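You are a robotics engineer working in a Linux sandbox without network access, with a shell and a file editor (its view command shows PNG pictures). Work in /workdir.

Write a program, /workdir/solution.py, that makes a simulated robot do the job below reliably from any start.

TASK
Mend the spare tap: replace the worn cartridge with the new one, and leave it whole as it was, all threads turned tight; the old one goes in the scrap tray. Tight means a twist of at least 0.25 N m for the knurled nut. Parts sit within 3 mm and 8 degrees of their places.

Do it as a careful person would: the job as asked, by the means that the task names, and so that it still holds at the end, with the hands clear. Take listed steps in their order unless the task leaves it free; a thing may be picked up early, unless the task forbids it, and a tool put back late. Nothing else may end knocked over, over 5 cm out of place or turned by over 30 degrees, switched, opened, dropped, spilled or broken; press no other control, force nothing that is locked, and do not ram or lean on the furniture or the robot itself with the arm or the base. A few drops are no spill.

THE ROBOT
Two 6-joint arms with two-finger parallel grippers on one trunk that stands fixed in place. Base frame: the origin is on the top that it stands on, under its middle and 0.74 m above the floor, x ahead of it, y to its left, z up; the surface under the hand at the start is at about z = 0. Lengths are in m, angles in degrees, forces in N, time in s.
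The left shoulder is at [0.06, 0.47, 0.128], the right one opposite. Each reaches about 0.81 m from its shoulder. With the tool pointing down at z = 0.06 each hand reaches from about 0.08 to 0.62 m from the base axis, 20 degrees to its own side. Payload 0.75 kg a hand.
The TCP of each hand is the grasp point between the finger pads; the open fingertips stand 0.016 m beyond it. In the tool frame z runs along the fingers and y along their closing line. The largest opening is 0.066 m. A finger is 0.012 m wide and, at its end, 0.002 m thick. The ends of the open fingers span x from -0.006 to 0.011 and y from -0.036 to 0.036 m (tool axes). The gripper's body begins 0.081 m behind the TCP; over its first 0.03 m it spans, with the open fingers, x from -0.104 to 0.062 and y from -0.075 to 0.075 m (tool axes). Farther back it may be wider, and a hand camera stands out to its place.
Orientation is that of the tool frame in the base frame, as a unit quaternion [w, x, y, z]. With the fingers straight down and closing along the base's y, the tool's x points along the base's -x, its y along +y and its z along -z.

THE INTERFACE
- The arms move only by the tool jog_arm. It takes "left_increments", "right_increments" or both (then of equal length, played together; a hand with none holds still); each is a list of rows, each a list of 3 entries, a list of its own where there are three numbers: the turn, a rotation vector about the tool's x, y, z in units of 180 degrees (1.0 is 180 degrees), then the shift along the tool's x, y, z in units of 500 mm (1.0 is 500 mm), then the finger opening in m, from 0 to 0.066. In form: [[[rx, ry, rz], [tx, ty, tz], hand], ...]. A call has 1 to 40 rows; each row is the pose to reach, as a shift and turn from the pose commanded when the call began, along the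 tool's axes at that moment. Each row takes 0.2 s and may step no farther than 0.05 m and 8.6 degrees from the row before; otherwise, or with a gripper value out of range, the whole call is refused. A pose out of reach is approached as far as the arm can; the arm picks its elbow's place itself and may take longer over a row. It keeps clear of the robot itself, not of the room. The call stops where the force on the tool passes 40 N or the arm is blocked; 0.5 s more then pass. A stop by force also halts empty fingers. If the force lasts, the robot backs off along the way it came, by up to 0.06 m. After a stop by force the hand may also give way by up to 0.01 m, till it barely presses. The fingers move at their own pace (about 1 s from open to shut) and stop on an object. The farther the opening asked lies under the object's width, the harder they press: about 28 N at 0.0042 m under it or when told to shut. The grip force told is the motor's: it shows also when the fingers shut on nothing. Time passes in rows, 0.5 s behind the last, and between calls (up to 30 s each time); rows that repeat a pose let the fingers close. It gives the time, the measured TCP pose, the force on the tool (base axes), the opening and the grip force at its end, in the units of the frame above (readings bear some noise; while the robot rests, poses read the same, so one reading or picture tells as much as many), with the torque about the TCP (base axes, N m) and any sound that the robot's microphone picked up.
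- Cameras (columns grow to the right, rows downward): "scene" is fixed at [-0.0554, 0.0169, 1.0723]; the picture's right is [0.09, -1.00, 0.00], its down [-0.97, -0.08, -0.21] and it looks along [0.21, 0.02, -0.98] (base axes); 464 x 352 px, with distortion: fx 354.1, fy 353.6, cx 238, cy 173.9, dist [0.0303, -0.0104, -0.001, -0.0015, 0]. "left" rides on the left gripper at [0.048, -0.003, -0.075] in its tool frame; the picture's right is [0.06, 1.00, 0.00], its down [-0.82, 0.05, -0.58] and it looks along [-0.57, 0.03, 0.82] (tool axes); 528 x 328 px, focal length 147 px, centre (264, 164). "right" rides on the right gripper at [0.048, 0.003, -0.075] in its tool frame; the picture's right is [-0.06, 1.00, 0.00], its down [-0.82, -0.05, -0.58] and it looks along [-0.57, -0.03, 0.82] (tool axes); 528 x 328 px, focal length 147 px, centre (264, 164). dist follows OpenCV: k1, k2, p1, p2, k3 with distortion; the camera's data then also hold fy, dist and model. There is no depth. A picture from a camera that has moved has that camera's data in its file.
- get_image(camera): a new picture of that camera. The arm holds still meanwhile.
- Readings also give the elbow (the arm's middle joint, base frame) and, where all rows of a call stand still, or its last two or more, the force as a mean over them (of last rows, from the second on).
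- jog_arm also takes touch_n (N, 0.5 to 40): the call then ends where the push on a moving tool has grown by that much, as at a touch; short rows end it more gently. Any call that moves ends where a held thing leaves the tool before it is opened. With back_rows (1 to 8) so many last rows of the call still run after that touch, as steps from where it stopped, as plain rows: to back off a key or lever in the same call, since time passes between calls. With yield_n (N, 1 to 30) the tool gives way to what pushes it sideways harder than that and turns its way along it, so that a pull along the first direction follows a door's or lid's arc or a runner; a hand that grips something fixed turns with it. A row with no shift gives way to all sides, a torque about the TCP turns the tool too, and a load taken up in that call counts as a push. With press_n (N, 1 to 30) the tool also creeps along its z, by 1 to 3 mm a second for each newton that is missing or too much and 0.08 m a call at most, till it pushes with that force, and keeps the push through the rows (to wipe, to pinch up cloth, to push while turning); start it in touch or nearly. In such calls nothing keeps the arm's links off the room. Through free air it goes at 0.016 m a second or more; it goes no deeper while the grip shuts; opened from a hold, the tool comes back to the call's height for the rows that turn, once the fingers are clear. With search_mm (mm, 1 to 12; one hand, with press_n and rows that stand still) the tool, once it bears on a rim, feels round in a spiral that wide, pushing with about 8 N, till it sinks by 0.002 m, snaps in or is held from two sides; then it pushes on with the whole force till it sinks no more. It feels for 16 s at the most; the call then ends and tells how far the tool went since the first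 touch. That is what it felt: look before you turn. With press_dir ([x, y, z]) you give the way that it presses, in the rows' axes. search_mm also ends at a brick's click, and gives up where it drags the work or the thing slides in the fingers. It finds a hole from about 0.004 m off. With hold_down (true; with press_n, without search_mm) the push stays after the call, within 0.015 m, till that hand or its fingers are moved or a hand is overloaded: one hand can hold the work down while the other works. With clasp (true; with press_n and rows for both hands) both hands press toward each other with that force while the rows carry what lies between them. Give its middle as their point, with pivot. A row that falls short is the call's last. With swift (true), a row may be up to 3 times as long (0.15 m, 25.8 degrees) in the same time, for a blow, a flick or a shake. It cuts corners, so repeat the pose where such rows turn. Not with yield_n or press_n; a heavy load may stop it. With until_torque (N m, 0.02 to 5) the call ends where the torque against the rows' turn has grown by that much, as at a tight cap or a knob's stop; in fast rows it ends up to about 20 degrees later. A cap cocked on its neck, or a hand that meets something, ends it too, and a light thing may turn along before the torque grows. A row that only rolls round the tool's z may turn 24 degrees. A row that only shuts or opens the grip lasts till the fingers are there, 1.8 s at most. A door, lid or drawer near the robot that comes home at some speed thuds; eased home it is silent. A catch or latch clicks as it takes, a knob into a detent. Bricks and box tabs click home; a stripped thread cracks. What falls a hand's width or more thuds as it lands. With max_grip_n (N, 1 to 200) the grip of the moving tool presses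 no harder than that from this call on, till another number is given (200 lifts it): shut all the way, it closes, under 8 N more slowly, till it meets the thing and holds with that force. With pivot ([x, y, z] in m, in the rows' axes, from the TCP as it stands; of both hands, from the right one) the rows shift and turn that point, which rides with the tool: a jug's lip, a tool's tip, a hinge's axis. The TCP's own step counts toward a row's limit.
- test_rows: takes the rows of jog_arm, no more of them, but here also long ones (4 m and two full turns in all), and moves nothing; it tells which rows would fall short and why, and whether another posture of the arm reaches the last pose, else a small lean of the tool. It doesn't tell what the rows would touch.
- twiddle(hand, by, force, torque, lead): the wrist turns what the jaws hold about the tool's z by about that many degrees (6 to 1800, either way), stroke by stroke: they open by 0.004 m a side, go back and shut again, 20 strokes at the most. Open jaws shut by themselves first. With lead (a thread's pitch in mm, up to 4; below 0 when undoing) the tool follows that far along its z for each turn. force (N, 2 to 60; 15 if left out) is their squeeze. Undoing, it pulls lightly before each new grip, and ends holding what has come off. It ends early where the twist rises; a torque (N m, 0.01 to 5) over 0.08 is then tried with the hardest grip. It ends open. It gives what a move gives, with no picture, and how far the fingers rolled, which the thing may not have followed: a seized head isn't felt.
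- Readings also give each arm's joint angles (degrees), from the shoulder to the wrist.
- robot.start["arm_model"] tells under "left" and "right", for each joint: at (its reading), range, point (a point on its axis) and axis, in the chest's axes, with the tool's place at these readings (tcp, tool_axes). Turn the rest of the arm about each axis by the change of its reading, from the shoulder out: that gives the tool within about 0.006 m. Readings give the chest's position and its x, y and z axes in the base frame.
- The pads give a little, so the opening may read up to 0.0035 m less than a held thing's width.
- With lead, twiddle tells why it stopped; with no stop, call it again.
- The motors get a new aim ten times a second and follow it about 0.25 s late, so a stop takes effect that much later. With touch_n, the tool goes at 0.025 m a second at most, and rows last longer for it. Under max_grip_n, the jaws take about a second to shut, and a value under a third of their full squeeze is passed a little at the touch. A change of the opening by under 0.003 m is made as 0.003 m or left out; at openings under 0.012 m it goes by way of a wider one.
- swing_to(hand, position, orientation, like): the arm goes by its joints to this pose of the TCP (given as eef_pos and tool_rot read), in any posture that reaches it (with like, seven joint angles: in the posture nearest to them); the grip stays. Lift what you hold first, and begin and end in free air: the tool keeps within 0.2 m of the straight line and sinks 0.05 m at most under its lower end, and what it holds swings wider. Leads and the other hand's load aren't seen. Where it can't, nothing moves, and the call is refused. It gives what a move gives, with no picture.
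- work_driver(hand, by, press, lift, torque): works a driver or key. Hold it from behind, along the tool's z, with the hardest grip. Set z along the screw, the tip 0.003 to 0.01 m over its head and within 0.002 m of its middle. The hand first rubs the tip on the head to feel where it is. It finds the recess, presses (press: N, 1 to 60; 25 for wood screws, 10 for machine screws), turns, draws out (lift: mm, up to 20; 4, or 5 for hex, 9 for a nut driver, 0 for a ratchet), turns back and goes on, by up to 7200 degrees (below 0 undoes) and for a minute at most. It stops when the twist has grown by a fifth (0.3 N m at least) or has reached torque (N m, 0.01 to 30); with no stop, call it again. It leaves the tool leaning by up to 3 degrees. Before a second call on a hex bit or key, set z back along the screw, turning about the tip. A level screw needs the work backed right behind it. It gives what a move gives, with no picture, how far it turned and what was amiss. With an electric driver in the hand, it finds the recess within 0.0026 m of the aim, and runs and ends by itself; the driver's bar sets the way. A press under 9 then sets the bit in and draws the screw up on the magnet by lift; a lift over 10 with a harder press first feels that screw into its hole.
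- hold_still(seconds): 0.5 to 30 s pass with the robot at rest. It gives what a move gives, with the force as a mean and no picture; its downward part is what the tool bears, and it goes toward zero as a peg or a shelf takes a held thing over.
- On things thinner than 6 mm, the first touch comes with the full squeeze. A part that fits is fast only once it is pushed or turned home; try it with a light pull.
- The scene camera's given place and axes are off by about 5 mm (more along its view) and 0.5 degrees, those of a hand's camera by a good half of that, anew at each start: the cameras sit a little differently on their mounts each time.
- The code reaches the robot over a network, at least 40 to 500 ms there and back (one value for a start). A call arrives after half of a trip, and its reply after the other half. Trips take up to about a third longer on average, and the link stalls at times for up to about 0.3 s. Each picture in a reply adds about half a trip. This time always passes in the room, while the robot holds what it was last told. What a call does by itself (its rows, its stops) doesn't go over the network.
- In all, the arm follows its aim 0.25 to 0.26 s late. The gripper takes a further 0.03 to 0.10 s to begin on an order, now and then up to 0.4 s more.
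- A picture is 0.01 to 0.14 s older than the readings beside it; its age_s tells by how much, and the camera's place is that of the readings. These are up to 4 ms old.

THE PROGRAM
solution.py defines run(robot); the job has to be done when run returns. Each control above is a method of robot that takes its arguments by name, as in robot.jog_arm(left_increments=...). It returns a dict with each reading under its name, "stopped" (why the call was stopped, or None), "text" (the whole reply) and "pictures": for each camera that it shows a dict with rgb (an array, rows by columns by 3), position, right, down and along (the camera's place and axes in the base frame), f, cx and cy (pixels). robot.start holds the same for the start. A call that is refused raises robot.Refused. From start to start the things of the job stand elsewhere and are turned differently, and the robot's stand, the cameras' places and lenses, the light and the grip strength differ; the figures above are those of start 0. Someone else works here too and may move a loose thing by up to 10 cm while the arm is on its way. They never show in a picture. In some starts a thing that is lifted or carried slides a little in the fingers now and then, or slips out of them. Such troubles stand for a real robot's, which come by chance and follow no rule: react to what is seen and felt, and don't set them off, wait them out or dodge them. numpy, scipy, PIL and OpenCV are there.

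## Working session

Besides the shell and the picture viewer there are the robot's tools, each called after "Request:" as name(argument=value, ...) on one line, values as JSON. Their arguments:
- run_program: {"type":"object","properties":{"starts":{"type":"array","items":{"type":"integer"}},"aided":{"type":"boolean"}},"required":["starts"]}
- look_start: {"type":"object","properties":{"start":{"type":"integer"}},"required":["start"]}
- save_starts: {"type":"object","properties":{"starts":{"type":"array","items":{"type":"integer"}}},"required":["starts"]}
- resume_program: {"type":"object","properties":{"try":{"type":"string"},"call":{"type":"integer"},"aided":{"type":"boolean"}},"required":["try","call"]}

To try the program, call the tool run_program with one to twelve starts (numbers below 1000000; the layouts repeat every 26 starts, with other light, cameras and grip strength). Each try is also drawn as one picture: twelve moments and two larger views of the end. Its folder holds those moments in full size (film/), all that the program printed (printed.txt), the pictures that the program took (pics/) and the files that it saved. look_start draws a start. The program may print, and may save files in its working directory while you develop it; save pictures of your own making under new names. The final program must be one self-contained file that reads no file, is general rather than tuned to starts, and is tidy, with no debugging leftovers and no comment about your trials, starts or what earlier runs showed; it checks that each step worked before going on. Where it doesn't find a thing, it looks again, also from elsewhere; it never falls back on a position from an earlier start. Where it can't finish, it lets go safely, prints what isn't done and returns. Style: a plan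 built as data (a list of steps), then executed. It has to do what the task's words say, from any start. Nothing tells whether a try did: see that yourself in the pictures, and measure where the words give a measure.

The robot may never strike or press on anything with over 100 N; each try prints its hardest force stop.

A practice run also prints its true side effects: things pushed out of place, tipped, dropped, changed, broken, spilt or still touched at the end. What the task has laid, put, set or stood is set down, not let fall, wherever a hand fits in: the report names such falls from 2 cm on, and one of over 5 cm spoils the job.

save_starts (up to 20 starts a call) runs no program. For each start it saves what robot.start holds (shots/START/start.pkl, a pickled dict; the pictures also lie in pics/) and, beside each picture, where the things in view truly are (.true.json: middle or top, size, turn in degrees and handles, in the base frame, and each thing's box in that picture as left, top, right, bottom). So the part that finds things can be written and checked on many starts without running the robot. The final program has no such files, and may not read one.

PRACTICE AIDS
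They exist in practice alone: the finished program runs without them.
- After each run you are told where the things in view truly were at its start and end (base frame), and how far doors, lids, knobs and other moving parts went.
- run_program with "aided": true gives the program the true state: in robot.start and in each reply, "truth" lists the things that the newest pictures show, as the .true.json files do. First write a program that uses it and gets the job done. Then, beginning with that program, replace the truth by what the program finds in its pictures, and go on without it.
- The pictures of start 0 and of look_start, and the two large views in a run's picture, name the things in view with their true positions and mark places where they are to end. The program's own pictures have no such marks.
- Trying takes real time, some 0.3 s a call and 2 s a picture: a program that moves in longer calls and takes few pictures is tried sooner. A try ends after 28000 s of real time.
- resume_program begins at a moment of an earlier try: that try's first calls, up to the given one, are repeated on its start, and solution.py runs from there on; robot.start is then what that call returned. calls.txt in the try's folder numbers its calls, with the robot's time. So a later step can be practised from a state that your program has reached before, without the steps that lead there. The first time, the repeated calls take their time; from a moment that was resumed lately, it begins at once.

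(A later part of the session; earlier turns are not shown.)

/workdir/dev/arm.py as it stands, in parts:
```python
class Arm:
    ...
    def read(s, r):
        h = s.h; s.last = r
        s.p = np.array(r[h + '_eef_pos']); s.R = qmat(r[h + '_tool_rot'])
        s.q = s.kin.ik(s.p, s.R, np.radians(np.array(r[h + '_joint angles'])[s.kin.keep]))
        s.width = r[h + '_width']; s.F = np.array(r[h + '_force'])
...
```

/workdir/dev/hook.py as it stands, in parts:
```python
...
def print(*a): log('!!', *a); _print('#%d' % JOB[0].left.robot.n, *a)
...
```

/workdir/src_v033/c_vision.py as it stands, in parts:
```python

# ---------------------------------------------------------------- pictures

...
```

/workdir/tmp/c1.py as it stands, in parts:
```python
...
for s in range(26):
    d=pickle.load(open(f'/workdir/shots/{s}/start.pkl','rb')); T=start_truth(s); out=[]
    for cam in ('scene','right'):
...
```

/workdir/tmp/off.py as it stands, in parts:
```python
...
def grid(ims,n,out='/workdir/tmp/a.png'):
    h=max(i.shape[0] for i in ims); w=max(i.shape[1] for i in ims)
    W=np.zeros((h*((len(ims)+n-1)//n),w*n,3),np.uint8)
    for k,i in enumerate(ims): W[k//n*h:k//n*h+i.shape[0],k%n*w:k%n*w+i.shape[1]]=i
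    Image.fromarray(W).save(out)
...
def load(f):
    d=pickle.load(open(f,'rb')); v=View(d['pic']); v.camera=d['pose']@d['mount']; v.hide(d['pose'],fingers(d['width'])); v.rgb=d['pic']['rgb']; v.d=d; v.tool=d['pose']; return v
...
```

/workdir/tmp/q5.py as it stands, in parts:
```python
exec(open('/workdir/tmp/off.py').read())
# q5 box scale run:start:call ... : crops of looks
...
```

```bash
cd /workdir && ./lg 033_start73 washer 400 420 | cut -c1-150 | grep -vE "^ #40[5-9]|^ #41[0-3]"; echo; ./lg 033_start73 tap,nut 462 530 | cut -c1-230 | grep -E "look|fit_|<|>|!!|press|#48[0-9]|#49[01]"; echo; ./lg 033_start75 new 344 367 | cut -c1-150; echo;  ./lg 033_start76 nut 444 462 | cut -c1-150
```

```text
 #400 look washer [284, 364, 2] y-93.0 t0
 fit_loose 0.82 [288.3 357.2 -3.1] yaw 0.2 lean [-0.0 0.0]
 > pick left thrust washer
 > grasps left thrust washer
 < grasps [(0, 0), (-15, 0), (15, 0), (-30, 0)]
 #401 467s l [288.9 357.6 121.0] yaw 0.2 lean [-0.2 -0.2] F [-3.0, 1.8, -1.3] Tz 0.02 w 51.9 g 0.1
 #402 468s l [294.7 356.6 50.9] yaw -0.2 lean [-0.2 0.2] F [0.7, 0.1, 1.8] Tz -0.08 w 51.9 g 0.1
 #403 look washer [284, 364, 2] y-93.0 t0
 fit_loose 0.72 [285.1 358.8 0.1] yaw -0.0 lean [-0.1 -0.0]
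 > take left thrust washer
 #404 469s l [289.5 358.7 39.2] yaw -0.1 lean [-0.2 0.4] F [0.3, 0.0, 1.5] Tz -0.01 w 51.9 g 0.1
 #414 479s l [282.7 361.4 26.7] yaw -0.1 lean [-0.7 -1.5] F [0.8, 0.2, -2.8] Tz 0.03 w 52.2 g 0.0
 #415 480s l [284.6 360.2 34.3] yaw -0.1 lean [-0.7 -1.5] F [0.4, 0.5, -2.8] Tz 0.02 w 52.2 g 0.1
 #416 481s l [285.7 359.8 40.6] yaw -0.1 lean [-0.7 -1.5] F [0.4, -0.2, -2.9] Tz 0.0 w 52.2 g 0.1
 #417 482s l [285.6 359.9 46.9] yaw -0.1 lean [-0.7 -1.5] F [0.8, 0.0, -3.3] Tz 0.0 w 52.2 g 0.0
 #418 483s l [285.0 359.2 75.9] yaw -0.3 lean [-0.2 -0.6] F [0.7, -0.5, -2.1] Tz 0.03 w 52.2 g 0.1
!! put on the thrust washer: the fingers did not get the thrust washer
 > fetch left thrust washer
 > find_loose left thrust washer
 #419 484s l [290.4 357.6 130.7] yaw -0.1 lean [-0.2 -0.7] F [0.2, -0.7, -2.3] Tz 0.05 w 65.9 g 0.1
 #420 485s l [291.8 357.0 125.3] yaw 0.6 lean [0.3 0.6] F [3.9, -1.1, 1.2] Tz -0.03 w 65.9 g 0.0

 #462 look tap [216, -4, 67] y-75.0 t0
 fit_tap 0.86 [240.0 0.5 2.8] yaw 16.3 lean [0.3 -0.1] top [240.2 1.3 152.8] armlean [2.4 -2.2]
 > has_washer
 < has_washer True
 > fetch left knurled nut
 > find_loose left knurled nut
 #465 look tap [216, -4, 67] y-75.0 t0; nut [453, 302, 13] y-36.0 t0
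 fit_loose 0.69 [455.1 297.0 7.7] yaw 0.0 lean [0.3 -0.3]
 > pick left knurled nut
 > grasps left knurled nut
 < grasps [(0, 0), (15, 0), (30, 0), (60, 0)]
 #468 look tap [216, -4, 67] y-75.0 t0; nut [453, 302, 13] y-36.0 t0
 fit_loose 0.68 [451.5 298.6 10.1] yaw -0.0 lean [-0.1 0.6]
 > take left knurled nut
 #480 542s l [454.2 299.0 18.8] yaw 0.1 lean [0.2 0.1] F [0.8, 0.7, 7.8] Tz -0.05 w 46.2 g 33.0
 #481 look tap [216, -4, 67] y-75.0 t0; nut [453, 301, 13] y-36.0 t0
 fit_held 0.34 [8.6 -0.4 8.9] yaw 119.8 lean [-155.4 89.9]
 #482 544s l [449.5 301.0 53.6] yaw 0.3 lean [-0.7 -2.0] F [0.6, -0.6, -3.4] Tz 0.03 w 46.2 g 32.6
 < fetch True
 > aim left knurled nut
 #483 548s l [245.5 3.1 244.8] yaw 16.0 lean [0.4 2.1] F [-2.5, 5.5, -3.7] Tz -0.04 w 46.2 g 32.5
 #484 549s l [250.5 1.9 225.5] yaw 16.8 lean [-0.1 0.6] F [2.9, -5.6, 1.9] Tz 0.04 w 46.2 g 32.5
 #485 look tap [216, -4, 67] y-75.0 t0; nut [253, 4, 217] y-17.0 t3
 fit_held 0.41 [8.5 -0.4 11.2] yaw 9.1 lean [-14.1 174.6]
 > seat left knurled nut
 #486 550s l [248.6 1.8 205.5] yaw 16.2 lean [-1.4 2.7] F [3.5, -8.2, 1.3] Tz -0.01 w 46.2 g 33.2
 #487 551s l [248.2 5.0 192.7] yaw 16.5 lean [-1.3 4.1] F [2.2, -7.4, 0.8] Tz -0.03 w 46.2 g 32.4
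 #488 552s l [248.5 5.3 182.6] yaw 16.5 lean [-1.0 4.9] F [3.4, -7.9, 0.7] Tz 0.0 w 46.2 g 32.4
 #489 553s l [248.2 4.5 181.1] yaw 16.3 lean [-0.4 5.2] F [2.9, -5.7, 3.7] Tz -0.02 w 46.2 g 33.2
 #490 554s l [247.7 4.6 180.7] yaw 16.3 lean [-0.2 5.1] F [2.8, -4.6, 5.4] Tz 0.02 w 46.2 g 32.8
 #491 555s l [246.0 3.9 179.0] yaw 16.2 lean [-0.1 5.0] F [0.8, -2.8, 10.0] Tz -0.02 w 46.4 g 33.3
 < seat False
 > aim left knurled nut
 #498 look tap [216, -4, 67] y-75.0 t0; nut [252, 5, 221] y-17.0 t1
 fit_held 0.44 [8.7 -0.4 11.3] yaw 3.9 lean [-6.0 169.7]
 > seat left knurled nut
 #512 577s l [242.6 -0.1 155.6] yaw 16.5 lean [-0.4 11.1] F [0.1, -0.1, 3.2] Tz -0.02 w 46.2 g 32.7 {'press_n': 8.0, 'search_mm': 4} ['the left tool went since the first touch: [-0.0015, -0.0027, -0.009]', 'stopped in row 3 (left 
 < seat False
 > aim left knurled nut
 #519 look tap [216, -4, 67] y-75.0 t0; nut [252, 3, 213] y-17.0 t4
 fit_held 0.42 [9.1 -0.3 11.4] yaw 4.1 lean [-6.2 169.7]
 > seat left knurled nut
 < seat False
 > aim left knurled nut

 #344 look new [126, 178, 41] y-88.0 t0
 fit_loose 0.80 [125.5 175.7 6.1] yaw 1.4 lean [0.1 0.7]
== step 10 at call 344: put in the new cartridge
 > fetch left new cartridge
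 > find_loose left new cartridge
 #345 436s l [125.5 178.2 125.7] yaw -0.5 lean [-0.9 -0.1] F [1.0, -2.0, -0.8] Tz 0.01 w 65.7 g 0.1
 #346 437s l [126.1 175.5 124.2] yaw 0.2 lean [0.1 0.1] F [0.6, -1.7, 1.0] Tz 0.0 w 65.7 g 0.1
 #347 look new [126, 178, 41] y-88.0 t0
 fit_loose 0.76 [126.7 176.6 -0.1] yaw 2.5 lean [-0.1 -0.3]
 > pick left new cartridge
 rib_of 0.17 [126.7 176.6 -0.1] yaw 2.6 lean [0.0 0.0]
 > grasps left new cartridge
 < grasps [(-90, 0), (-180, 0), (0, 0), (-90, -20)]
 #348 440s l [125.7 177.7 125.2] yaw -87.1 lean [-0.5 -0.3] F [-0.8, 0.3, -1.9] Tz -0.02 w 28.5 g 0.0
 #349 441s l [126.9 173.0 124.7] yaw -87.2 lean [0.7 0.1] F [0.1, 1.6, 1.1] Tz 0.03 w 28.5 g 0.2
 #350 look new [126, 178, 41] y-88.0 t0
 fit_loose 0.76 [125.0 173.9 -1.4] yaw 3.2 lean [-0.6 -0.2]
 > take left new cartridge
 #351 442s l [126.0 170.1 114.1] yaw -87.7 lean [0.5 0.4] F [0.0, 0.1, 1.9] Tz 0.02 w 28.5 g 0.0
 #352 443s l [125.4 171.8 102.1] yaw -87.4 lean [0.1 -0.0] F [0.2, -0.3, 1.5] Tz 0.01 w 28.5 g 0.1
 #353 444s l [125.8 170.2 92.7] yaw -87.4 lean [0.1 -0.0] F [0.6, -0.3, 1.8] Tz -0.03 w 28.5 g 0.1
 #354 445s l [125.4 171.5 84.7] yaw -87.4 lean [0.1 -0.0] F [-0.2, -0.3, 1.1] Tz -0.03 w 28.5 g 0.1
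 #355 446s l [125.5 171.5 81.8] yaw -87.4 lean [0.1 -0.0] F [0.0, -0.1, 1.7] Tz -0.03 w 28.5 g 0.0
 #356 447s l [125.5 171.4 78.9] yaw -87.4 lean [0.2 0.1] F [0.2, -1.1, 1.2] Tz -0.03 w 28.5 g 0.1
 #357 448s l [125.3 171.3 76.1] yaw -87.4 lean [0.1 -0.0] F [0.6, -0.3, 1.7] Tz -0.03 w 28.5 g 0.1
 #358 449s l [125.2 172.8 72.9] yaw -87.4 lean [0.1 -0.0] F [-0.6, -0.7, 0.7] Tz 0.0 w 28.5 g 0.0
 #359 450s l [124.9 172.4 71.6] yaw -87.4 lean [0.1 -0.1] F [0.1, -0.2, 1.7] Tz 0.01 w 28.5 g 0.0
 #360 451s l [124.5 171.8 71.0] yaw -87.2 lean [0.2 -0.2] F [0.5, -0.3, 2.4] Tz -0.03 w 17.5 g 30.9
 #361 452s l [124.6 171.9 71.0] yaw -87.2 lean [-0.0 -0.2] F [0.0, 1.7, 1.2] Tz -0.01 w 35.3 g 0.1
 #362 453s l [124.1 173.7 72.0] yaw -87.2 lean [-0.7 -0.3] F [0.2, 0.6, -1.6] Tz 0.01 w 35.3 g 0.2
 #363 454s l [124.0 172.8 77.3] yaw -87.2 lean [-1.1 -0.4] F [0.3, 0.2, -3.2] Tz 0.03 w 35.3 g 0.1
 #364 454s l [124.3 172.0 85.0] yaw -87.2 lean [-1.1 -0.4] F [0.1, -0.8, -2.1] Tz 0.02 w 35.3 g 0.0
 #365 455s l [125.7 172.5 91.6] yaw -87.1 lean [-1.1 -0.4] F [-0.7, -0.4, -3.6] Tz 0.02 w 35.3 g 0.1
 #366 457s l [124.8 171.2 119.4] yaw -87.1 lean [-0.3 -0.1] F [0.9, -0.8, -2.5] Tz 0.0 w 35.3 g 0.0
!! put in the new cartridge: the fingers did not get the new cartridge
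 > fetch left new cartridge
 > find_loose left new cartridge
 #367 460s l [125.5 177.3 133.4] yaw 0.0 lean [0.4 0.0] F [0.9, 0.3, -2.6] Tz -0.01 w 66.1 g 0.0

 #444 look nut [399, -254, 13] y-32.0 t0
 fit_tap 0.79 [255.4 -38.0 -0.8] yaw 5.5 lean [0.3 0.2] top [254.9 -37.3 149.2] armlean [0.1 -0.7]
 > has_washer
 < has_washer True
 tint -0.053
== step 12 at call 444: put on the knurled nut
 > fetch right knurled nut
 > find_loose right knurled nut
 #445 503s r [401.0 -251.3 229.8] yaw -0.3 lean [-0.2 -1.0] F [5.0, 3.1, 1.5] Tz -0.02 w 65.5 g 0.2
 #446 504s r [401.6 -255.0 135.8] yaw 0.3 lean [-1.0 1.1] F [0.7, 0.2, 1.8] Tz -0.02 w 65.5 g 0.0
 #447 look nut [399, -254, 13] y-32.0 t0
 fit_loose 0.65 [399.1 -253.3 -2.0] yaw 0.1 lean [-0.4 -0.2]
 > pick right knurled nut
 > grasps right knurled nut
 < grasps [(0, 0), (-15, 0), (15, 0), (-30, 0)]
 #448 506s r [399.8 -256.4 129.7] yaw -0.2 lean [0.1 -0.5] F [-3.3, -3.0, -1.2] Tz -0.02 w 65.5 g 0.1
 #449 507s r [404.0 -249.7 71.9] yaw -0.0 lean [0.0 0.4] F [0.3, 0.1, 1.2] Tz 0.0 w 65.5 g 0.0
 #450 look nut [399, -254, 13] y-32.0 t0
 fit_loose 0.66 [399.0 -253.9 -1.5] yaw 0.0 lean [-0.3 0.8]
 > take right knurled nut
 #451 508s r [401.7 -251.5 59.7] yaw -0.0 lean [0.0 0.4] F [0.3, -0.2, 1.6] Tz -0.04 w 65.5 g 0.2
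 #452 509s r [402.6 -252.2 51.5] yaw 0.7 lean [0.0 0.3] F [-1.6, -2.0, 6.8] Tz 0.1 w 65.3 g 0.0
 #453 510s r [401.2 -253.1 51.3] yaw 0.3 lean [0.3 -0.1] F [1.1, 0.4, 0.0] Tz -0.02 w 65.5 g 0.0
 #454 511s r [398.6 -255.9 52.1] yaw 0.2 lean [0.8 -1.1] F [-1.3, -0.8, -1.9] Tz 0.04 w 65.5 g 0.1
 #455 511s r [402.4 -253.6 59.8] yaw 0.1 lean [0.9 -1.0] F [-1.8, -0.7, -0.4] Tz 0.04 w 65.5 g 0.0
 #456 512s r [401.7 -253.5 62.6] yaw -0.0 lean [1.2 -1.4] F [-0.2, -0.2, -2.7] Tz 0.02 w 65.5 g 0.1
 #457 513s r [402.8 -252.5 68.8] yaw -0.0 lean [1.2 -1.6] F [-0.2, -0.4, -2.9] Tz 0.0 w 65.5 g 0.1
 #458 514s r [402.9 -252.6 75.3] yaw -0.0 lean [1.2 -1.6] F [0.8, -0.5, -2.8] Tz 0.0 w 65.5 g 0.1
 #459 515s r [401.4 -252.6 100.9] yaw 0.5 lean [-0.1 0.2] F [0.9, 0.4, -1.8] Tz -0.04 w 65.5 g 0.0
!! put on the knurled nut: the fingers met something on their way to the knurled nut
 > fetch right knurled nut
 > find_loose right knurled nut
 #460 516s r [399.4 -253.9 133.2] yaw 0.6 lean [0.0 -0.1] F [0.0, 0.6, -3.2] Tz 0.02 w 65.5 g 0.0
 #461 517s r [402.0 -251.9 129.6] yaw -0.1 lean [-0.7 1.0] F [2.3, 1.0, 0.3] Tz 0.0 w 65.5 g 0.1
 #462 look nut [399, -254, 13] y-32.0 t0
 fit_loose 0.66 [401.9 -254.7 -4.9] yaw 0.1 lean [-0.2 0.4]
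 > pick right knurled nut
 > grasps right knurled nut
 < grasps [(0, 0), (-15, 0), (15, 0), (-30, 0)]
```

```bash
cd /workdir && python3 - <<'EOF'
exec(open('/workdir/tmp/off.py').read())
ims=[]
for s in (0,3,7,12,16,19,20,23,25):
    d=pickle.load(open(f'/workdir/shots/{s}/start.pkl','rb')); im=d['pictures']['scene']['rgb'].copy(); cv2.putText(im,str(s),(3,14),0,.5,(0,255,255),1); ims.append(im)
grid(ims,3)
p=d['pictures']['scene']; print({k:v for k,v in p.items() if k!='rgb'})
EOF
```

```text
{'position': array([-0.13,  0.32,  1.03]), 'right': array([-0.55, -0.84,  0.00]), 'down': array([-0.74,  0.49, -0.46]), 'along': array([ 0.39, -0.25, -0.89]), 'f': 374.5, 'cx': 238.0, 'cy': 173.9, 'fy': 374.0, 'dist': array([ 0.03, -0.01, -0.00, -0.00,  0.00]), 'model': 'radial', 'age_s': 0.042}
```

View /workdir/tmp/a.png

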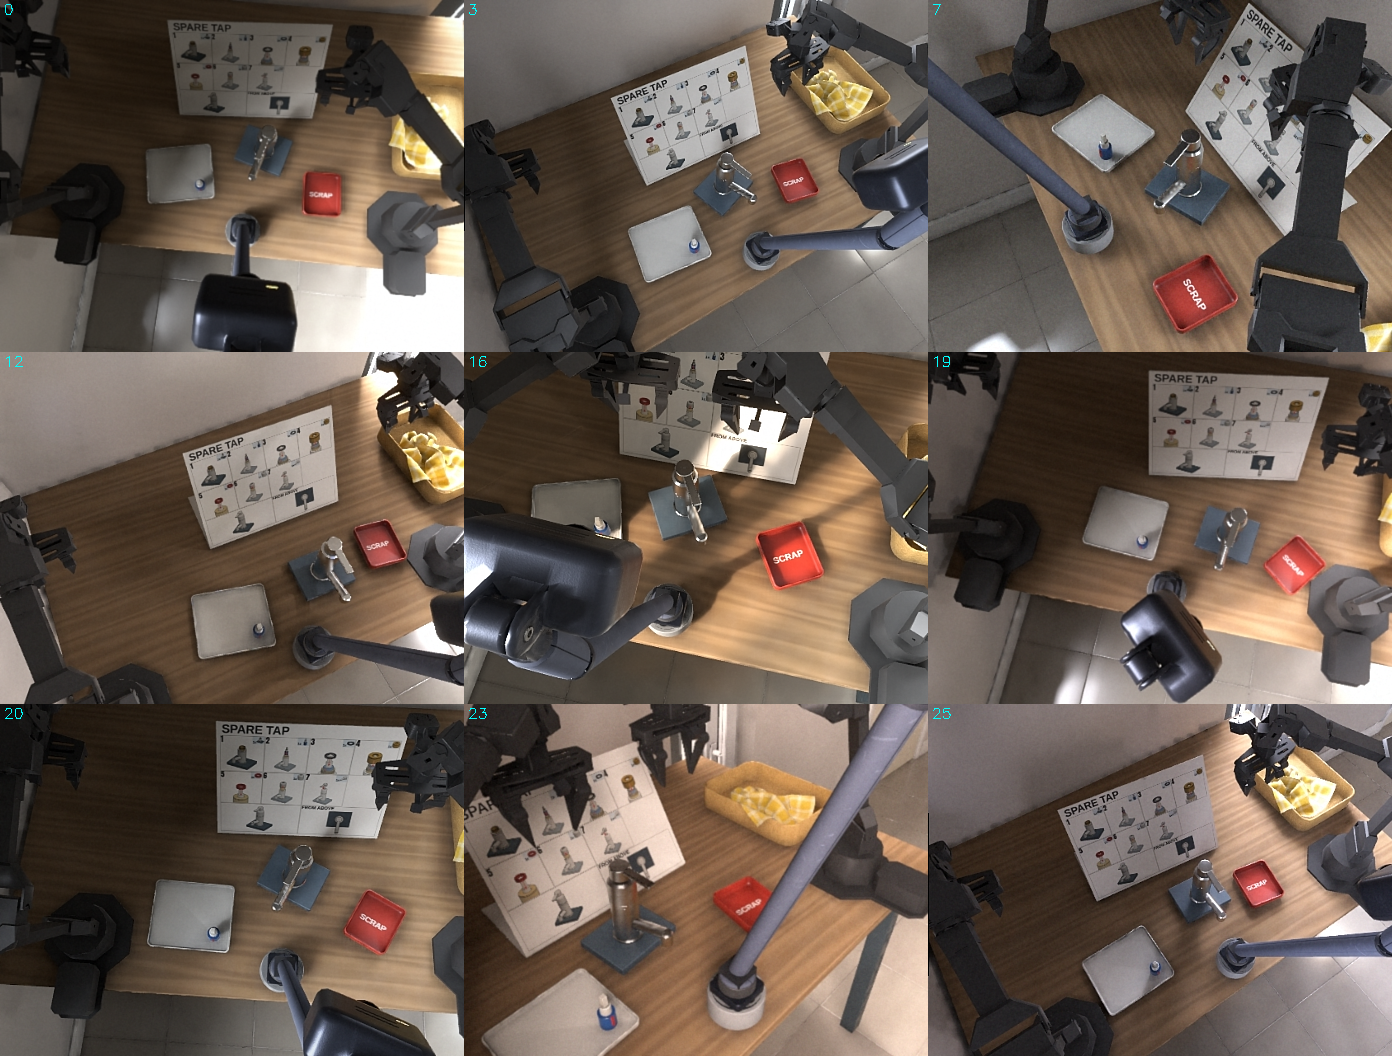

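```bash
cd /workdir; wc src/*; cat src/a_head.py src/b_models.py
```

```text
  100   344  2735 src/a_head.py
  112   746  5708 src/b_models.py
  319  2120 17400 src/c_vision.py
  182   958  8539 src/d_arm.py
  590  3184 28012 src/e_job.py
 1303  7352 62394 total
"""Mends the spare tap: takes it apart, scraps the worn cartridge, fits the new one, rebuilds it.

Lengths are in m and angles in degrees. Poses are 4 x 4 matrices in the base frame. Each thing
is located by fitting a model of its edges to a picture from the hand that works on it.
"""
import copy
import math
from collections import namedtuple

import cv2
import numpy as np
from scipy.spatial.transform import Rotation


class Trouble(Exception):
    """A step did not work."""


class Slip(Trouble):
    """A part has left the fingers, at about this place."""

    def __init__(self, part, place):
        super().__init__(f'the {part.name} has left the fingers')
        self.part, self.place = part, place


# ---------------------------------------------------------------- poses

UP = np.array([0., 0., 1.])


def pose(rotation=None, position=(0, 0, 0)):
    matrix = np.eye(4)
    matrix[:3, :3] = np.eye(3) if rotation is None else rotation
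    matrix[:3, 3] = position
    return matrix


def shift(x=0., y=0., z=0.):
    return pose(None, (x, y, z))


def turn(vector, about=(0, 0, 0)):
    """The turn by a rotation vector (degrees) about a point."""
    rotation = Rotation.from_rotvec(np.radians(vector)).as_matrix()
    return pose(rotation, np.asarray(about) - rotation @ about)


def inverse(matrix):
    return pose(matrix[:3, :3].T, -matrix[:3, :3].T @ matrix[:3, 3])


def carried(matrix, points):
    return np.asarray(points) @ matrix[:3, :3].T + matrix[:3, 3]


def turn_of(matrix):
    return np.degrees(Rotation.from_matrix(matrix[:3, :3]).as_rotvec())


def between(first, last, share):
    way, roll = (last - first)[:3, 3], turn_of(last @ inverse(first))
    return shift(*way * share) @ turn(roll * share, first[:3, 3]) @ first


def yaw_of(matrix):
    return math.degrees(math.atan2(matrix[1, 0] - matrix[0, 1], matrix[0, 0] + matrix[1, 1]))


def lean_of(matrix):
    """The rotation vector that would stand a pose upright."""
    axis = np.cross(matrix[:3, 2], UP)
    return axis * math.degrees(math.atan2(np.linalg.norm(axis), matrix[2, 2])) / max(np.linalg.norm(axis), 1e-9)


def standing(position, yaw=0.):
    return shift(*position) @ turn(UP * yaw)


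def raised(place, height):
    return shift(z=height - place[2, 3]) @ place


def pointing_down(yaw=0., pitch=0.):
    """The tool's turn: fingers down, hand camera behind, fingers swung ahead by pitch."""
    return turn(UP * yaw) @ turn([0, 180 - pitch, 0])


def apart(first, second):
    """The level distance of two poses."""
    return np.linalg.norm((first - second)[:2, 3])


def bearing(start, end):
    return math.degrees(math.atan2(end[1] - start[1], end[0] - start[0]))


def wrapped(angle):
    return (angle + 180) % 360 - 180

# ---------------------------------------------------------------- models
# A thing's frame lies under its axis, at its foot; spout, lever and rib point along -x.
# A contrast weighs the picture's planes, inside less outside; its last entry tells if the sign counts.

ANY, BLUE, GREY = (3, 3, 3, 5, 0), (5, 0, 0, 0, 1), (3, 0, 0, -4, 1)
RED, GOLD, HOLE = (0, 5, -3, 0, 1), (0, 0, 5, 0, 1), (-3, 0, 0, 4, 1)

Solid = namedtuple('Solid', 'name corners outline lines', defaults=(None, ()))
Part = namedtuple('Part', 'name solids seat height grip width entry slack keyed', defaults=(False,))


def circle(radius, height):
    angles = np.linspace(0, 2 * np.pi, 49)
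    return np.column_stack([radius * np.cos(angles), radius * np.sin(angles), np.full(49, height)])


def cylinder(radius, foot, top):
    return np.vstack([circle(radius, foot), circle(radius, top)])


def box(xs, ys, zs):
    return np.array([[x, y, z] for x in xs for y in ys for z in zs], float)


def placed(place, solids):
    return [Solid(name, carried(place, corners), outline, [(carried(place, line), kind) for line, kind in lines])
            for name, corners, outline, lines in solids]


def only(solids, *names):
    """The solids of other names keep no edges: they merely hide what lies behind them."""
    return [solid if solid.name in names else Solid(solid.name, solid.corners) for solid in solids]


PAD = np.array([.0025, 0, .009])  # the point of the tool that is to lie on a gripped part's axis
TIPS = .017


def fingers(opening):
    """The two fingers, in the tool frame."""
    edge = np.array([[.015, .0177, -.02], [.0076, .0021, .016], [.0076, .0003, .016],
                     [-.002, .0003, .016], [-.0162, .004, -.025]]) + [0, opening / 2, 0]
    root = box((-.023, .02), (opening / 2 + .008, opening / 2 + .03), (-.045,))
    return [Solid('finger', np.vstack([edge, root]) * [1, side, 1], None, [(edge * [1, side, 1], GREY)])
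            for side in (-1, 1)]


def hand(opening):
    """Points that outline the fingers and the gripper's body, in the tool frame."""
    xs, ys = np.linspace(-.104, .07, 13), np.linspace(-.075, .075, 11)
    blades = [box((-.006, .011), (-opening / 2 - flare, opening / 2 + flare), (z,))
              for z, flare in ((.016, .002), (-.002, .01), (-.02, .018), (-.045, .03))]
    return np.vstack([box(xs, ys, (-.078, -.11, -.14))] + blades)


def cartridge(foot=0.):
    """As much of a cartridge as stands above foot."""
    pieces = [(.034, Solid('cartridge', cylinder(.015, foot, .034), ANY)),
              (.034, Solid('rib', box((-.017, -.015), (-.002, .002), (max(foot, .012), .034)), RED)),
              (.054, Solid('cartridge', cylinder(.0095, max(foot, .034), .054), ANY)),
              (.074, Solid('cartridge', box((-.0047, .0047), (-.0047, .0047), (max(foot, .054), .074)), ANY))]
    return [solid for top, solid in pieces if top > foot]


# seat: the height of its foot on the tap; grip: where the fingers take it, over its foot;
# entry: how far over its seat it meets the narrowest fit; slack: how far over it it counts as home.
WORN = Part('worn cartridge', cartridge(), .107, .074, .046, .018, .026, .007)
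NEW = Part('new cartridge', cartridge(), .107, .074, .064, .009, .026, .007, True)
WASHER = Part('thrust washer', [Solid('washer', cylinder(.0165, 0, .004), GREY, [(circle(.0105, .004), HOLE)])],
              .141, .004, .0035, .032, .02, .005)
NUT = Part('knurled nut', [Solid('nut', cylinder(.0227, 0, .025), GOLD, [(circle(.0105, .025), ANY)])],
           .123, .025, .010, .046, .022, .003)
LOOSE_NUT = NUT._replace(seat=.1285, entry=.0165)
RING = Part('limiter ring', [Solid('ring', cylinder(.0144, 0, .008), RED, [(circle(.0102, .008), ANY)])],
            .148, .008, .008, .028, .013, .004)
DOME = Part('dome cover', [Solid('dome', np.vstack([cylinder(.026, 0, .042), circle(.0213, .047)]), ANY,
                                 [(circle(.026, .042), ANY), (circle(.0213, .047), ANY), (circle(.011, .047), ANY)])],
            .115, .047, .021, .053, .033, .006)
HANDLE = Part('mixer handle', [Solid('handle', cylinder(.019, 0, .02)),
                               Solid('handle', box((-.08, -.018), (-.008, .008), (.017, .0205)), ANY),
                               Solid('handle', cylinder(.019, .018, .024), None,
                                     [(circle(.0187, .0222), ANY), (circle(.0174, .024), ANY)])],
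              .166, .024, .0095, .038, .0155, .003, True)
STACK = [WASHER, NUT, RING, DOME, HANDLE]
PARTS = {part.name: part for part in [WORN, NEW] + STACK}
DROOP = turn([0, -3, 0])
PITCH = .0015

BODY = [Solid('plate', box((-.06, .06), (-.075, .075), (0, .0195)), BLUE),
        Solid('body', cylinder(.0312, .0195, .024), ANY),
        Solid('spout', box((-.119, -.02), (-.013, .013), (.06, .09))),
        Solid('body', cylinder(.026, .09, .115), None, [(circle(.026, .115), ANY)])]
NECK = Solid('body', cylinder(.0195, .115, .133), GOLD, [(circle(.0163, .133), ANY)])


def tap_model(mounted):
    """What shows of the tap with these parts on it, from the bottom up."""
    def seated(part, solids=None):
        return placed(shift(z=part.seat), solids or part.solids)

    if not mounted:
        return BODY + [NECK]
    if DOME in mounted:
        top = seated(HANDLE, placed(DROOP, HANDLE.solids)) if HANDLE in mounted else seated(NEW, cartridge(.054))
        return BODY[:3] + seated(DOME) + top
    solids = BODY + (seated(mounted[2]) if mounted[2:] else [NECK._replace(lines=())] + seated(NEW, cartridge(.026)[:2]))
    top = mounted[-1]
    if top in (WASHER, RING):
        solids = solids + seated(top)
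    return solids + seated(NEW, cartridge(top.seat + top.height - NEW.seat if mounted[1:] else .034))
```

```bash
cd /workdir; cat src/c_vision.py
```

```text
# ---------------------------------------------------------------- pictures

Fit = namedtuple('Fit', 'support pose')
CELL = .003
TABLE = np.stack(np.meshgrid(np.arange(-.03, .55, CELL), np.arange(-.6, .6, CELL), [0], indexing='ij'), -1)[:, :, 0]
MIDDLE = (TABLE[..., 0] > 0) & (TABLE[..., 0] < .4) & (abs(TABLE[..., 1]) < .45)


def best(fits):
    return max(fits, key=lambda fit: fit.support)


def alike(difference):
    """Whether two colours differ by no more than grain and shade do."""
    return ((difference > [-.13, -.07, -.047]) & (difference < [.12, .09, .06])).all(-1)


def cells_of(points):
    return np.rint((points - TABLE[0, 0])[:, :2] / CELL).astype(np.int32)


class View:
    """A picture as planes of coolness, redness, yellowness and light, and its camera's pose."""

    def __init__(self, picture):
        red, green, blue = cv2.split(cv2.GaussianBlur(picture['rgb'].astype(np.float32), (0, 0), .6))
        self.planes = np.dstack([(blue - red) / (blue + red + 12), (red - green) / (red + green + 12),
                                 (green - blue) / (green + blue + 12), np.sqrt((red + green + blue) / 765)])
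        axes = np.column_stack([picture['right'], picture['down'], picture['along']])
        self.camera = pose(Rotation.from_matrix(axes).as_matrix(), picture['position'])
        self.focal = picture['f']
        self.middle = np.array([picture['cx'], picture['cy']]) - .5
        self.hidden = np.zeros(red.shape, np.uint8)

    def project(self, place, points):
        """Pixels and depths of points that are given in the frame place."""
        local = carried(inverse(self.camera) @ place, points)
        depth = np.maximum(local[..., 2:], .004)
        return self.focal * local[..., :2] / depth + self.middle, depth

    def sample(self, pixels):
        flat = pixels.reshape(-1, pixels.shape[-2], 2).astype(np.float32)
        values = cv2.remap(self.planes, flat[..., 0], flat[..., 1], cv2.INTER_LINEAR, borderMode=cv2.BORDER_REPLICATE)
        return values.reshape(pixels.shape[:-1] + (4,))

    def visible(self, pixels, hidden):
        height, width = hidden.shape
        shown = (pixels > 2).all(-1) & (pixels < [width - 3, height - 3]).all(-1)
        column, row = np.rint(pixels[shown]).astype(int).T
        shown[shown] = hidden[row, column] == 0
        return shown

    def hide(self, place, solids, hidden=None):
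        """Leaves what lies behind these solids out of the fits to come."""
        hidden = self.hidden if hidden is None else hidden
        for solid in solids:
            hull = cv2.convexHull(np.rint(self.project(place, solid.corners)[0]).astype(np.int32))
            cv2.fillConvexPoly(hidden, hull, 1)
            cv2.polylines(hidden, [hull], True, 1, 2)

    def edges(self, place, solids, gap=2.):
        """Points on the model's visible edges: position, pixel, outward normal and contrast."""
        hidden = self.hidden.copy()
        found = [(np.zeros((0, 3)), np.zeros((0, 2)), np.zeros((0, 2)), np.zeros((0, 5)))]
        for solid in reversed(solids):
            lines = list(solid.lines)
            if solid.outline:
                hull = cv2.convexHull(self.project(place, solid.corners)[0].astype(np.float32), returnPoints=False)
                lines.append((solid.corners[np.r_[hull[:, 0], hull[0]]], solid.outline))
            for line, contrast in lines:
                start, depth = self.project(place, line)
                run = np.diff(start, axis=0)
                length = np.linalg.norm(run, axis=1) + 1e-9
                passed = np.r_[0, np.cumsum(length)]
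                along = np.arange(gap / 2, min(passed[-1], 4000), gap)
                side = np.searchsorted(passed, along) - 1
                share = ((along - passed[side]) / length[side])[:, None]
                pixels = start[side] + run[side] * share
                share = share * depth[side] / (share * depth[side] + (1 - share) * depth[side + 1])
                points = line[side] * (1 - share) + line[side + 1] * share
                sense = np.sign(cv2.contourArea(start.astype(np.float32), oriented=True))
                normals = run[side][:, ::-1] * [sense, -sense] / length[side, None]
                shown = self.visible(pixels, hidden)
                found.append((points[shown], pixels[shown], normals[shown], np.tile(contrast, (shown.sum(), 1))))
            self.hide(place, [solid], hidden)
        return [np.concatenate(column) for column in zip(*found)]

    def strength(self, pixels, normals, contrast):
        """How much the picture looks like the wanted edge at these pixels."""
        step = (self.sample(pixels - .8 * normals) - self.sample(pixels + .8 * normals)) * contrast[..., :4]
        return np.where(contrast[..., 4], step.sum(-1), np.linalg.norm(step, axis=-1))

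    def nearest_edge(self, pixels, normals, contrast, reach):
        """The distance along each normal to the likeliest edge, and that edge's weight."""
        steps = np.arange(-reach - .5, reach + .51, .25)
        values = self.strength(pixels[:, None] + normals[:, None] * steps[:, None], normals[:, None], contrast[:, None])
        middle = values[:, 2:-2]
        peaks = (middle >= values[:, 1:-3]) & (middle > values[:, 3:-1]) & (middle > 0)
        best = np.argmax(peaks * middle * np.exp(-.5 * (steps[2:-2] / reach) ** 2), 1)
        rows = np.arange(len(best))
        before, top, behind = (values[rows, best + k] for k in (0, 2, 4))
        finer = np.clip(.25 * (before - behind) / np.minimum(before - 2 * top + behind, -1e-6), -.3, .3)
        return steps[best + 2] + finer, peaks[rows, best] * np.clip(top / .4, 0, 1) ** 2

    def slide(self, place, solids, reach):
        """Slides the model level by up to reach: its best score and pose."""
        points, _, normals, contrast = self.edges(place, solids, 3.)
        if len(points) < 12:
            return Fit(0., place)
        few = slice(None, None, 1 + len(points) // 120)
        points, normals, contrast = carried(place, points[few]), normals[few], contrast[few]
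        stride = self.project(np.eye(4), points)[1].mean() / self.focal
        span = np.arange(-round(reach / stride), round(reach / stride) + 1) * stride
        moves = np.stack(np.meshgrid(span, span, [0]), -1).reshape(-1, 1, 3)
        pixels = self.project(np.eye(4), points + moves)[0]
        values = np.clip(self.strength(pixels, normals, contrast) / .6, -.3, 1)
        scores = np.where(self.visible(pixels, self.hidden), values, .2).mean(1)
        return Fit(scores.max(), shift(*moves[np.argmax(scores), 0]) @ place)

    def fit(self, place, solids, spread, pivot, expected=None, reaches=(3, 2, 1.5, 1.5)):
        """Fits a pose to the edges; spread is how far it may shift and turn (about pivot) from expected."""
        def moved(change):
            return shift(*change[:3]) @ turn(change[3:], pivot) @ expected

        expected = place if expected is None else expected
        spread = np.asarray(spread, float)
        offset = place @ inverse(expected)
        change = np.r_[carried(offset, pivot) - pivot, turn_of(offset)]
        for reach in reaches:
            points, pixels, normals, contrast = self.edges(moved(change), solids)
            if len(points) < 12:
                return Fit(0., expected)
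            misses, weights = self.nearest_edge(pixels, normals, contrast, reach)
            slopes = np.column_stack([((self.project(moved(change + nudge), points)[0] - pixels) * normals).sum(1)
                                      for nudge in np.diag(spread) / 1000]) * 1000
            step = np.zeros(6)
            for softness in (1., .6, .4, .3, .3):
                trust = weights / (1 + ((misses - slopes @ step) / (reach * softness)) ** 2)
                step = np.linalg.solve(slopes.T @ (slopes * trust[:, None]) + np.eye(6),
                                       slopes.T @ (trust * misses) - change / spread)
            change = change + step * spread
        agreeing = np.sqrt(weights) * (abs(misses - slopes @ step) < .8)
        return Fit(agreeing.mean(), moved(change))

    def tints(self, points):
        """The colours that show at those of the points which are in sight."""
        pixels = self.project(np.eye(4), points)[0]
        return self.sample(pixels)[self.visible(pixels, self.hidden), :3]

    def from_above(self, height):
        """The picture laid on a level plane over the table, each plane less the wood's; and where it shows."""
        pixels, depth = self.project(shift(z=height), TABLE)
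        shown = self.visible(pixels, self.hidden) & (depth[..., 0] > .02)
        planes = self.sample(pixels)
        warm = shown & (planes[..., 0] < -.1) & (planes[..., 1] < .25)
        if not warm.any():
            raise Trouble('the table does not show')
        return planes - np.median(planes[warm], 0), shown

    def patch(self, tint, size, height, yaws):
        """The rectangle on the table that stands out most by its tint: its score and pose."""
        planes, shown = self.from_above(height)
        colour = np.clip(planes @ tint[:4] + tint[4], 0, 1) * shown
        fits = []
        for yaw in yaws:
            means = []
            for kernel in footprint(size, yaw), footprint(np.add(size, .04), yaw) - footprint(size, yaw):
                seen = cv2.filter2D(shown.astype(float), -1, kernel, borderType=cv2.BORDER_CONSTANT)
                means.append(cv2.filter2D(colour, -1, kernel, borderType=cv2.BORDER_CONSTANT)
                             / np.maximum(seen, .9 * kernel.sum()))
            scores = (means[0] - means[1]) * MIDDLE
            fits.append(Fit(scores.max(), standing(TABLE[np.unravel_index(np.argmax(scores), scores.shape)], yaw)))
        return best(fits)


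class Table:
    """Where the wood is bare, and where something grey and large may stand up from it."""

    def __init__(self):
        self.bare, self.grey = np.zeros((2,) + TABLE.shape[:2], bool)

    def note(self, view):
        planes, shown = view.from_above(0)
        tints = cv2.GaussianBlur(planes, (0, 0), 1.5)[..., :3]
        coolness, _, _, light = np.moveaxis(view.sample(view.project(np.eye(4), TABLE)[0]), -1, 0)
        sunlit = (light > .9) & (coolness < -.04)
        self.bare |= shown & (alike(tints) | sunlit)
        self.grey |= shown & (tints[..., 1] < .03) & (tints[..., 2] < -.047)

    def block(self, place):
        """Takes a place out of use."""
        self.bare &= np.linalg.norm((TABLE - place[:3, 3])[..., :2], axis=-1) > .025

    def tall(self, tap):
        """Where something large stands behind the tap."""
        behind = self.grey & ~self.bare & (TABLE[..., 0] > tap[0, 3] + .08)
        return cv2.morphologyEx(behind.astype(np.uint8), cv2.MORPH_OPEN, np.ones((12, 12)))

    def room(self, part, tap, things, margin):
        """Where the part could stand with room for the fingers and the gripper's body."""
        free = self.bare.astype(np.uint8)
        for place, solids in things:
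            for solid in placed(place, solids):
                cv2.fillConvexPoly(free, cv2.convexHull(cells_of(solid.corners)[:, ::-1].copy()), 0)
        ahead, aside = (np.add([.016, .027], max(part.width, .03) / 2 + margin) / CELL).astype(int)
        behind = int((.095 + margin) / CELL) if part is HANDLE else ahead
        free = cv2.erode(free, np.ones((behind + ahead, 2 * aside)), anchor=(aside, behind))
        offset = TABLE - tap[:3, 3]
        shadowed = cv2.dilate(self.tall(tap), np.ones((17, 63)), anchor=(31, 0))
        return (free > shadowed) & (np.linalg.norm(offset, axis=-1) > .135) & (offset[..., 0] > -.03)

    def spot(self, arm, part, tap, things):
        """The place to park a part, on the arm's side of the tap and near to it; None if there is none."""
        out = np.linalg.norm((TABLE - arm.shoulder)[..., :2], axis=-1)
        aside = TABLE[..., 1] * arm.outward
        handy = (out > .25) & (out < .5) & (TABLE[..., 0] < .46) & (aside < .43) & (aside > tap[1, 3] * arm.outward)
        for margin in .008, .003, -.003:
            spots = TABLE[handy & self.room(part, tap, things, margin)]
            if len(spots):
                return shift(*spots[np.argmin(np.linalg.norm(spots - tap[:3, 3], axis=1))])
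        return None


def footprint(size, yaw=0.):
    """A turned rectangle as a mask with the table's grid."""
    span = np.arange(-44, 45) * CELL
    local = carried(turn(-UP * yaw), np.stack(np.meshgrid(span, span, [0], indexing='ij'), -1)[:, :, 0])
    return (abs(local[..., :2]) <= np.divide(size, 2)).all(-1).astype(float)


def fit_tap(view, guess, mounted, reach, yaws=(0,), rise=.004):
    """Fits the tap: first its plate, then its top, whose offset from the plate tells its lean."""
    model = tap_model(mounted)
    plate, top = only(model, 'plate'), only(model[:3]) + model[3:]
    place = best(view.slide(guess @ turn(UP * yaw), plate, reach) for yaw in yaws).pose
    place = view.fit(place, plate, [.01, .01, rise / 4, .3, .3, 5], place[:3, 3], reaches=(4, 3, 2)).pose
    fits = []
    for start in place, shift(z=-rise) @ place, shift(z=rise) @ place:
        aside = (view.slide(start, top, min(reach, .016)).pose - start)[:3, 3]
        leaning = turn(np.degrees(np.cross(UP, aside) / .14), start[:3, 3]) @ start
        fits.append(view.fit(leaning, model, [.01, .01, rise / 4, 4, 4, 4], carried(place, UP * .14)))
    return best(fits)


def along_sight(view, place, rise):
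    """The pose that is higher by rise and shows at the same place of the picture."""
    sight = view.camera[:3, 3] - place[:3, 3]
    return shift(*sight * rise / sight[2]) @ place


def fit_near(view, guesses, part, reach, spread):
    """Slides a part's model from each guess, and fits those that come out best."""
    starts = sorted((view.slide(guess, part.solids, reach) for guess in guesses), key=lambda fit: -fit.support)
    spread = [*spread, 4 if part.keyed else .01]
    return best(view.fit(place, part.solids, spread, carried(place, UP * part.height / 2), reaches=(2, 1.5, 1.5))
                for _, place in starts[:4])


def fit_loose(view, guess, part, reach, yaws=(0,)):
    """Fits a part that stands free, some millimetres higher or lower than guessed."""
    guesses = [along_sight(view, guess, rise) @ turn(UP * yaw) for rise in (-.006, -.003, 0, .003, .006) for yaw in yaws]
    return fit_near(view, guesses, part, reach, [.003, .003, .002, 1.5, 1.5])


def fit_hanging(view, seat, part):
    """Fits a part that has fallen on to the tap."""
    tilts = [(0, 0, 0), (12, 0, 0), (-12, 0, 0), (0, 12, 0), (0, -12, 0)]
    guesses = [seat @ shift(z=rise) @ turn(tilt) for rise in np.arange(0, part.entry + .006, .004) for tilt in tilts]
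    return fit_near(view, guesses, part, .004, [.003, .003, .002, 4, 4])


def fit_held(view, tool, hold, part, fresh):
    """Fits the pose of a part in the fingers, which centre it along their closing line.

    A fresh hold may be off across the fingers; later the part can only have slid down or swung.
    """
    def fitted(changes, spread):
        starts = sorted((view.slide(change @ hold, part.solids, 0) for change in changes), key=lambda fit: -fit.support)
        return best(view.fit(place, part.solids, spread + [4 if part.keyed else .01], PAD, reaches=(2, 1.5, 1.5))
                    for _, place in starts[:4])

    view = copy.copy(view)
    view.camera = inverse(tool) @ view.camera
    if fresh:
        depths = np.arange(-.006, .0061, .002) if part is NEW else [0]
        return fitted([shift(x, 0, z) for x in np.arange(-.005, .0051, .001) for z in depths],
                      [.001, .0003, .001 if part is NEW else .0002, .3, 2 if part is NEW else .3])
    firm = fitted([np.eye(4)], [.0005, .0003, .0002, .3, .3])
    overlap = TIPS - carried(hold, UP * part.height)[2]
    moved = fitted([shift(*-slid * tool[2, :3]) @ turn((0, swing, 0), PAD)
                    for slid in np.arange(0, min(overlap, .025), .0015) for swing in range(-16, 17, 4)],
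                   [.0003, .0003, .001, .3, 1.5])
    return moved if moved.support > firm.support + .12 else firm


def likely_places(view, centre, part, floor):
    """Where round centre a part may stand, the likeliest first; floor gives the height of the ground."""
    span = np.arange(-.15, .151, .05)
    tiles = [shift(x, y) @ centre for x in span for y in span]
    yaws = range(0, 360, 15) if part is HANDLE else (0,)
    starts = [best(view.slide(standing([*tile[:2, 3], height], yaw), part.solids, .027) for yaw in yaws)
              for tile in tiles for height in floor(tile, .03)]
    fits = [fit_near(view, [place], part, .003, [.003, .003, .0003, 1, 1])
            for _, place in sorted(starts, key=lambda fit: -fit.support)[:10]]
    return sorted(fits, key=lambda fit: -fit.support)


def rib_of(view, place):
    """How red the rib of a cartridge at place shows, and the cartridge's pose by it."""
    rib = np.array([[-.0165, y, z] for y in (-.001, .001) for z in np.arange(.016, .033, .002)])
    facing = bearing(view.camera[:3, 3], place[:3, 3])
    poses = [standing(place[:3, 3], facing + yaw) for yaw in range(-70, 71)]
    red = view.sample(np.array([view.project(option, rib)[0] for option in poses]))[..., 1].mean(1)
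    red = red - np.median(red)
    weights = np.clip(red - red.max() / 2, 0, None)
    return Fit(red.max(), poses[round(np.average(np.arange(len(poses)), weights=weights + 1e-9))])
```

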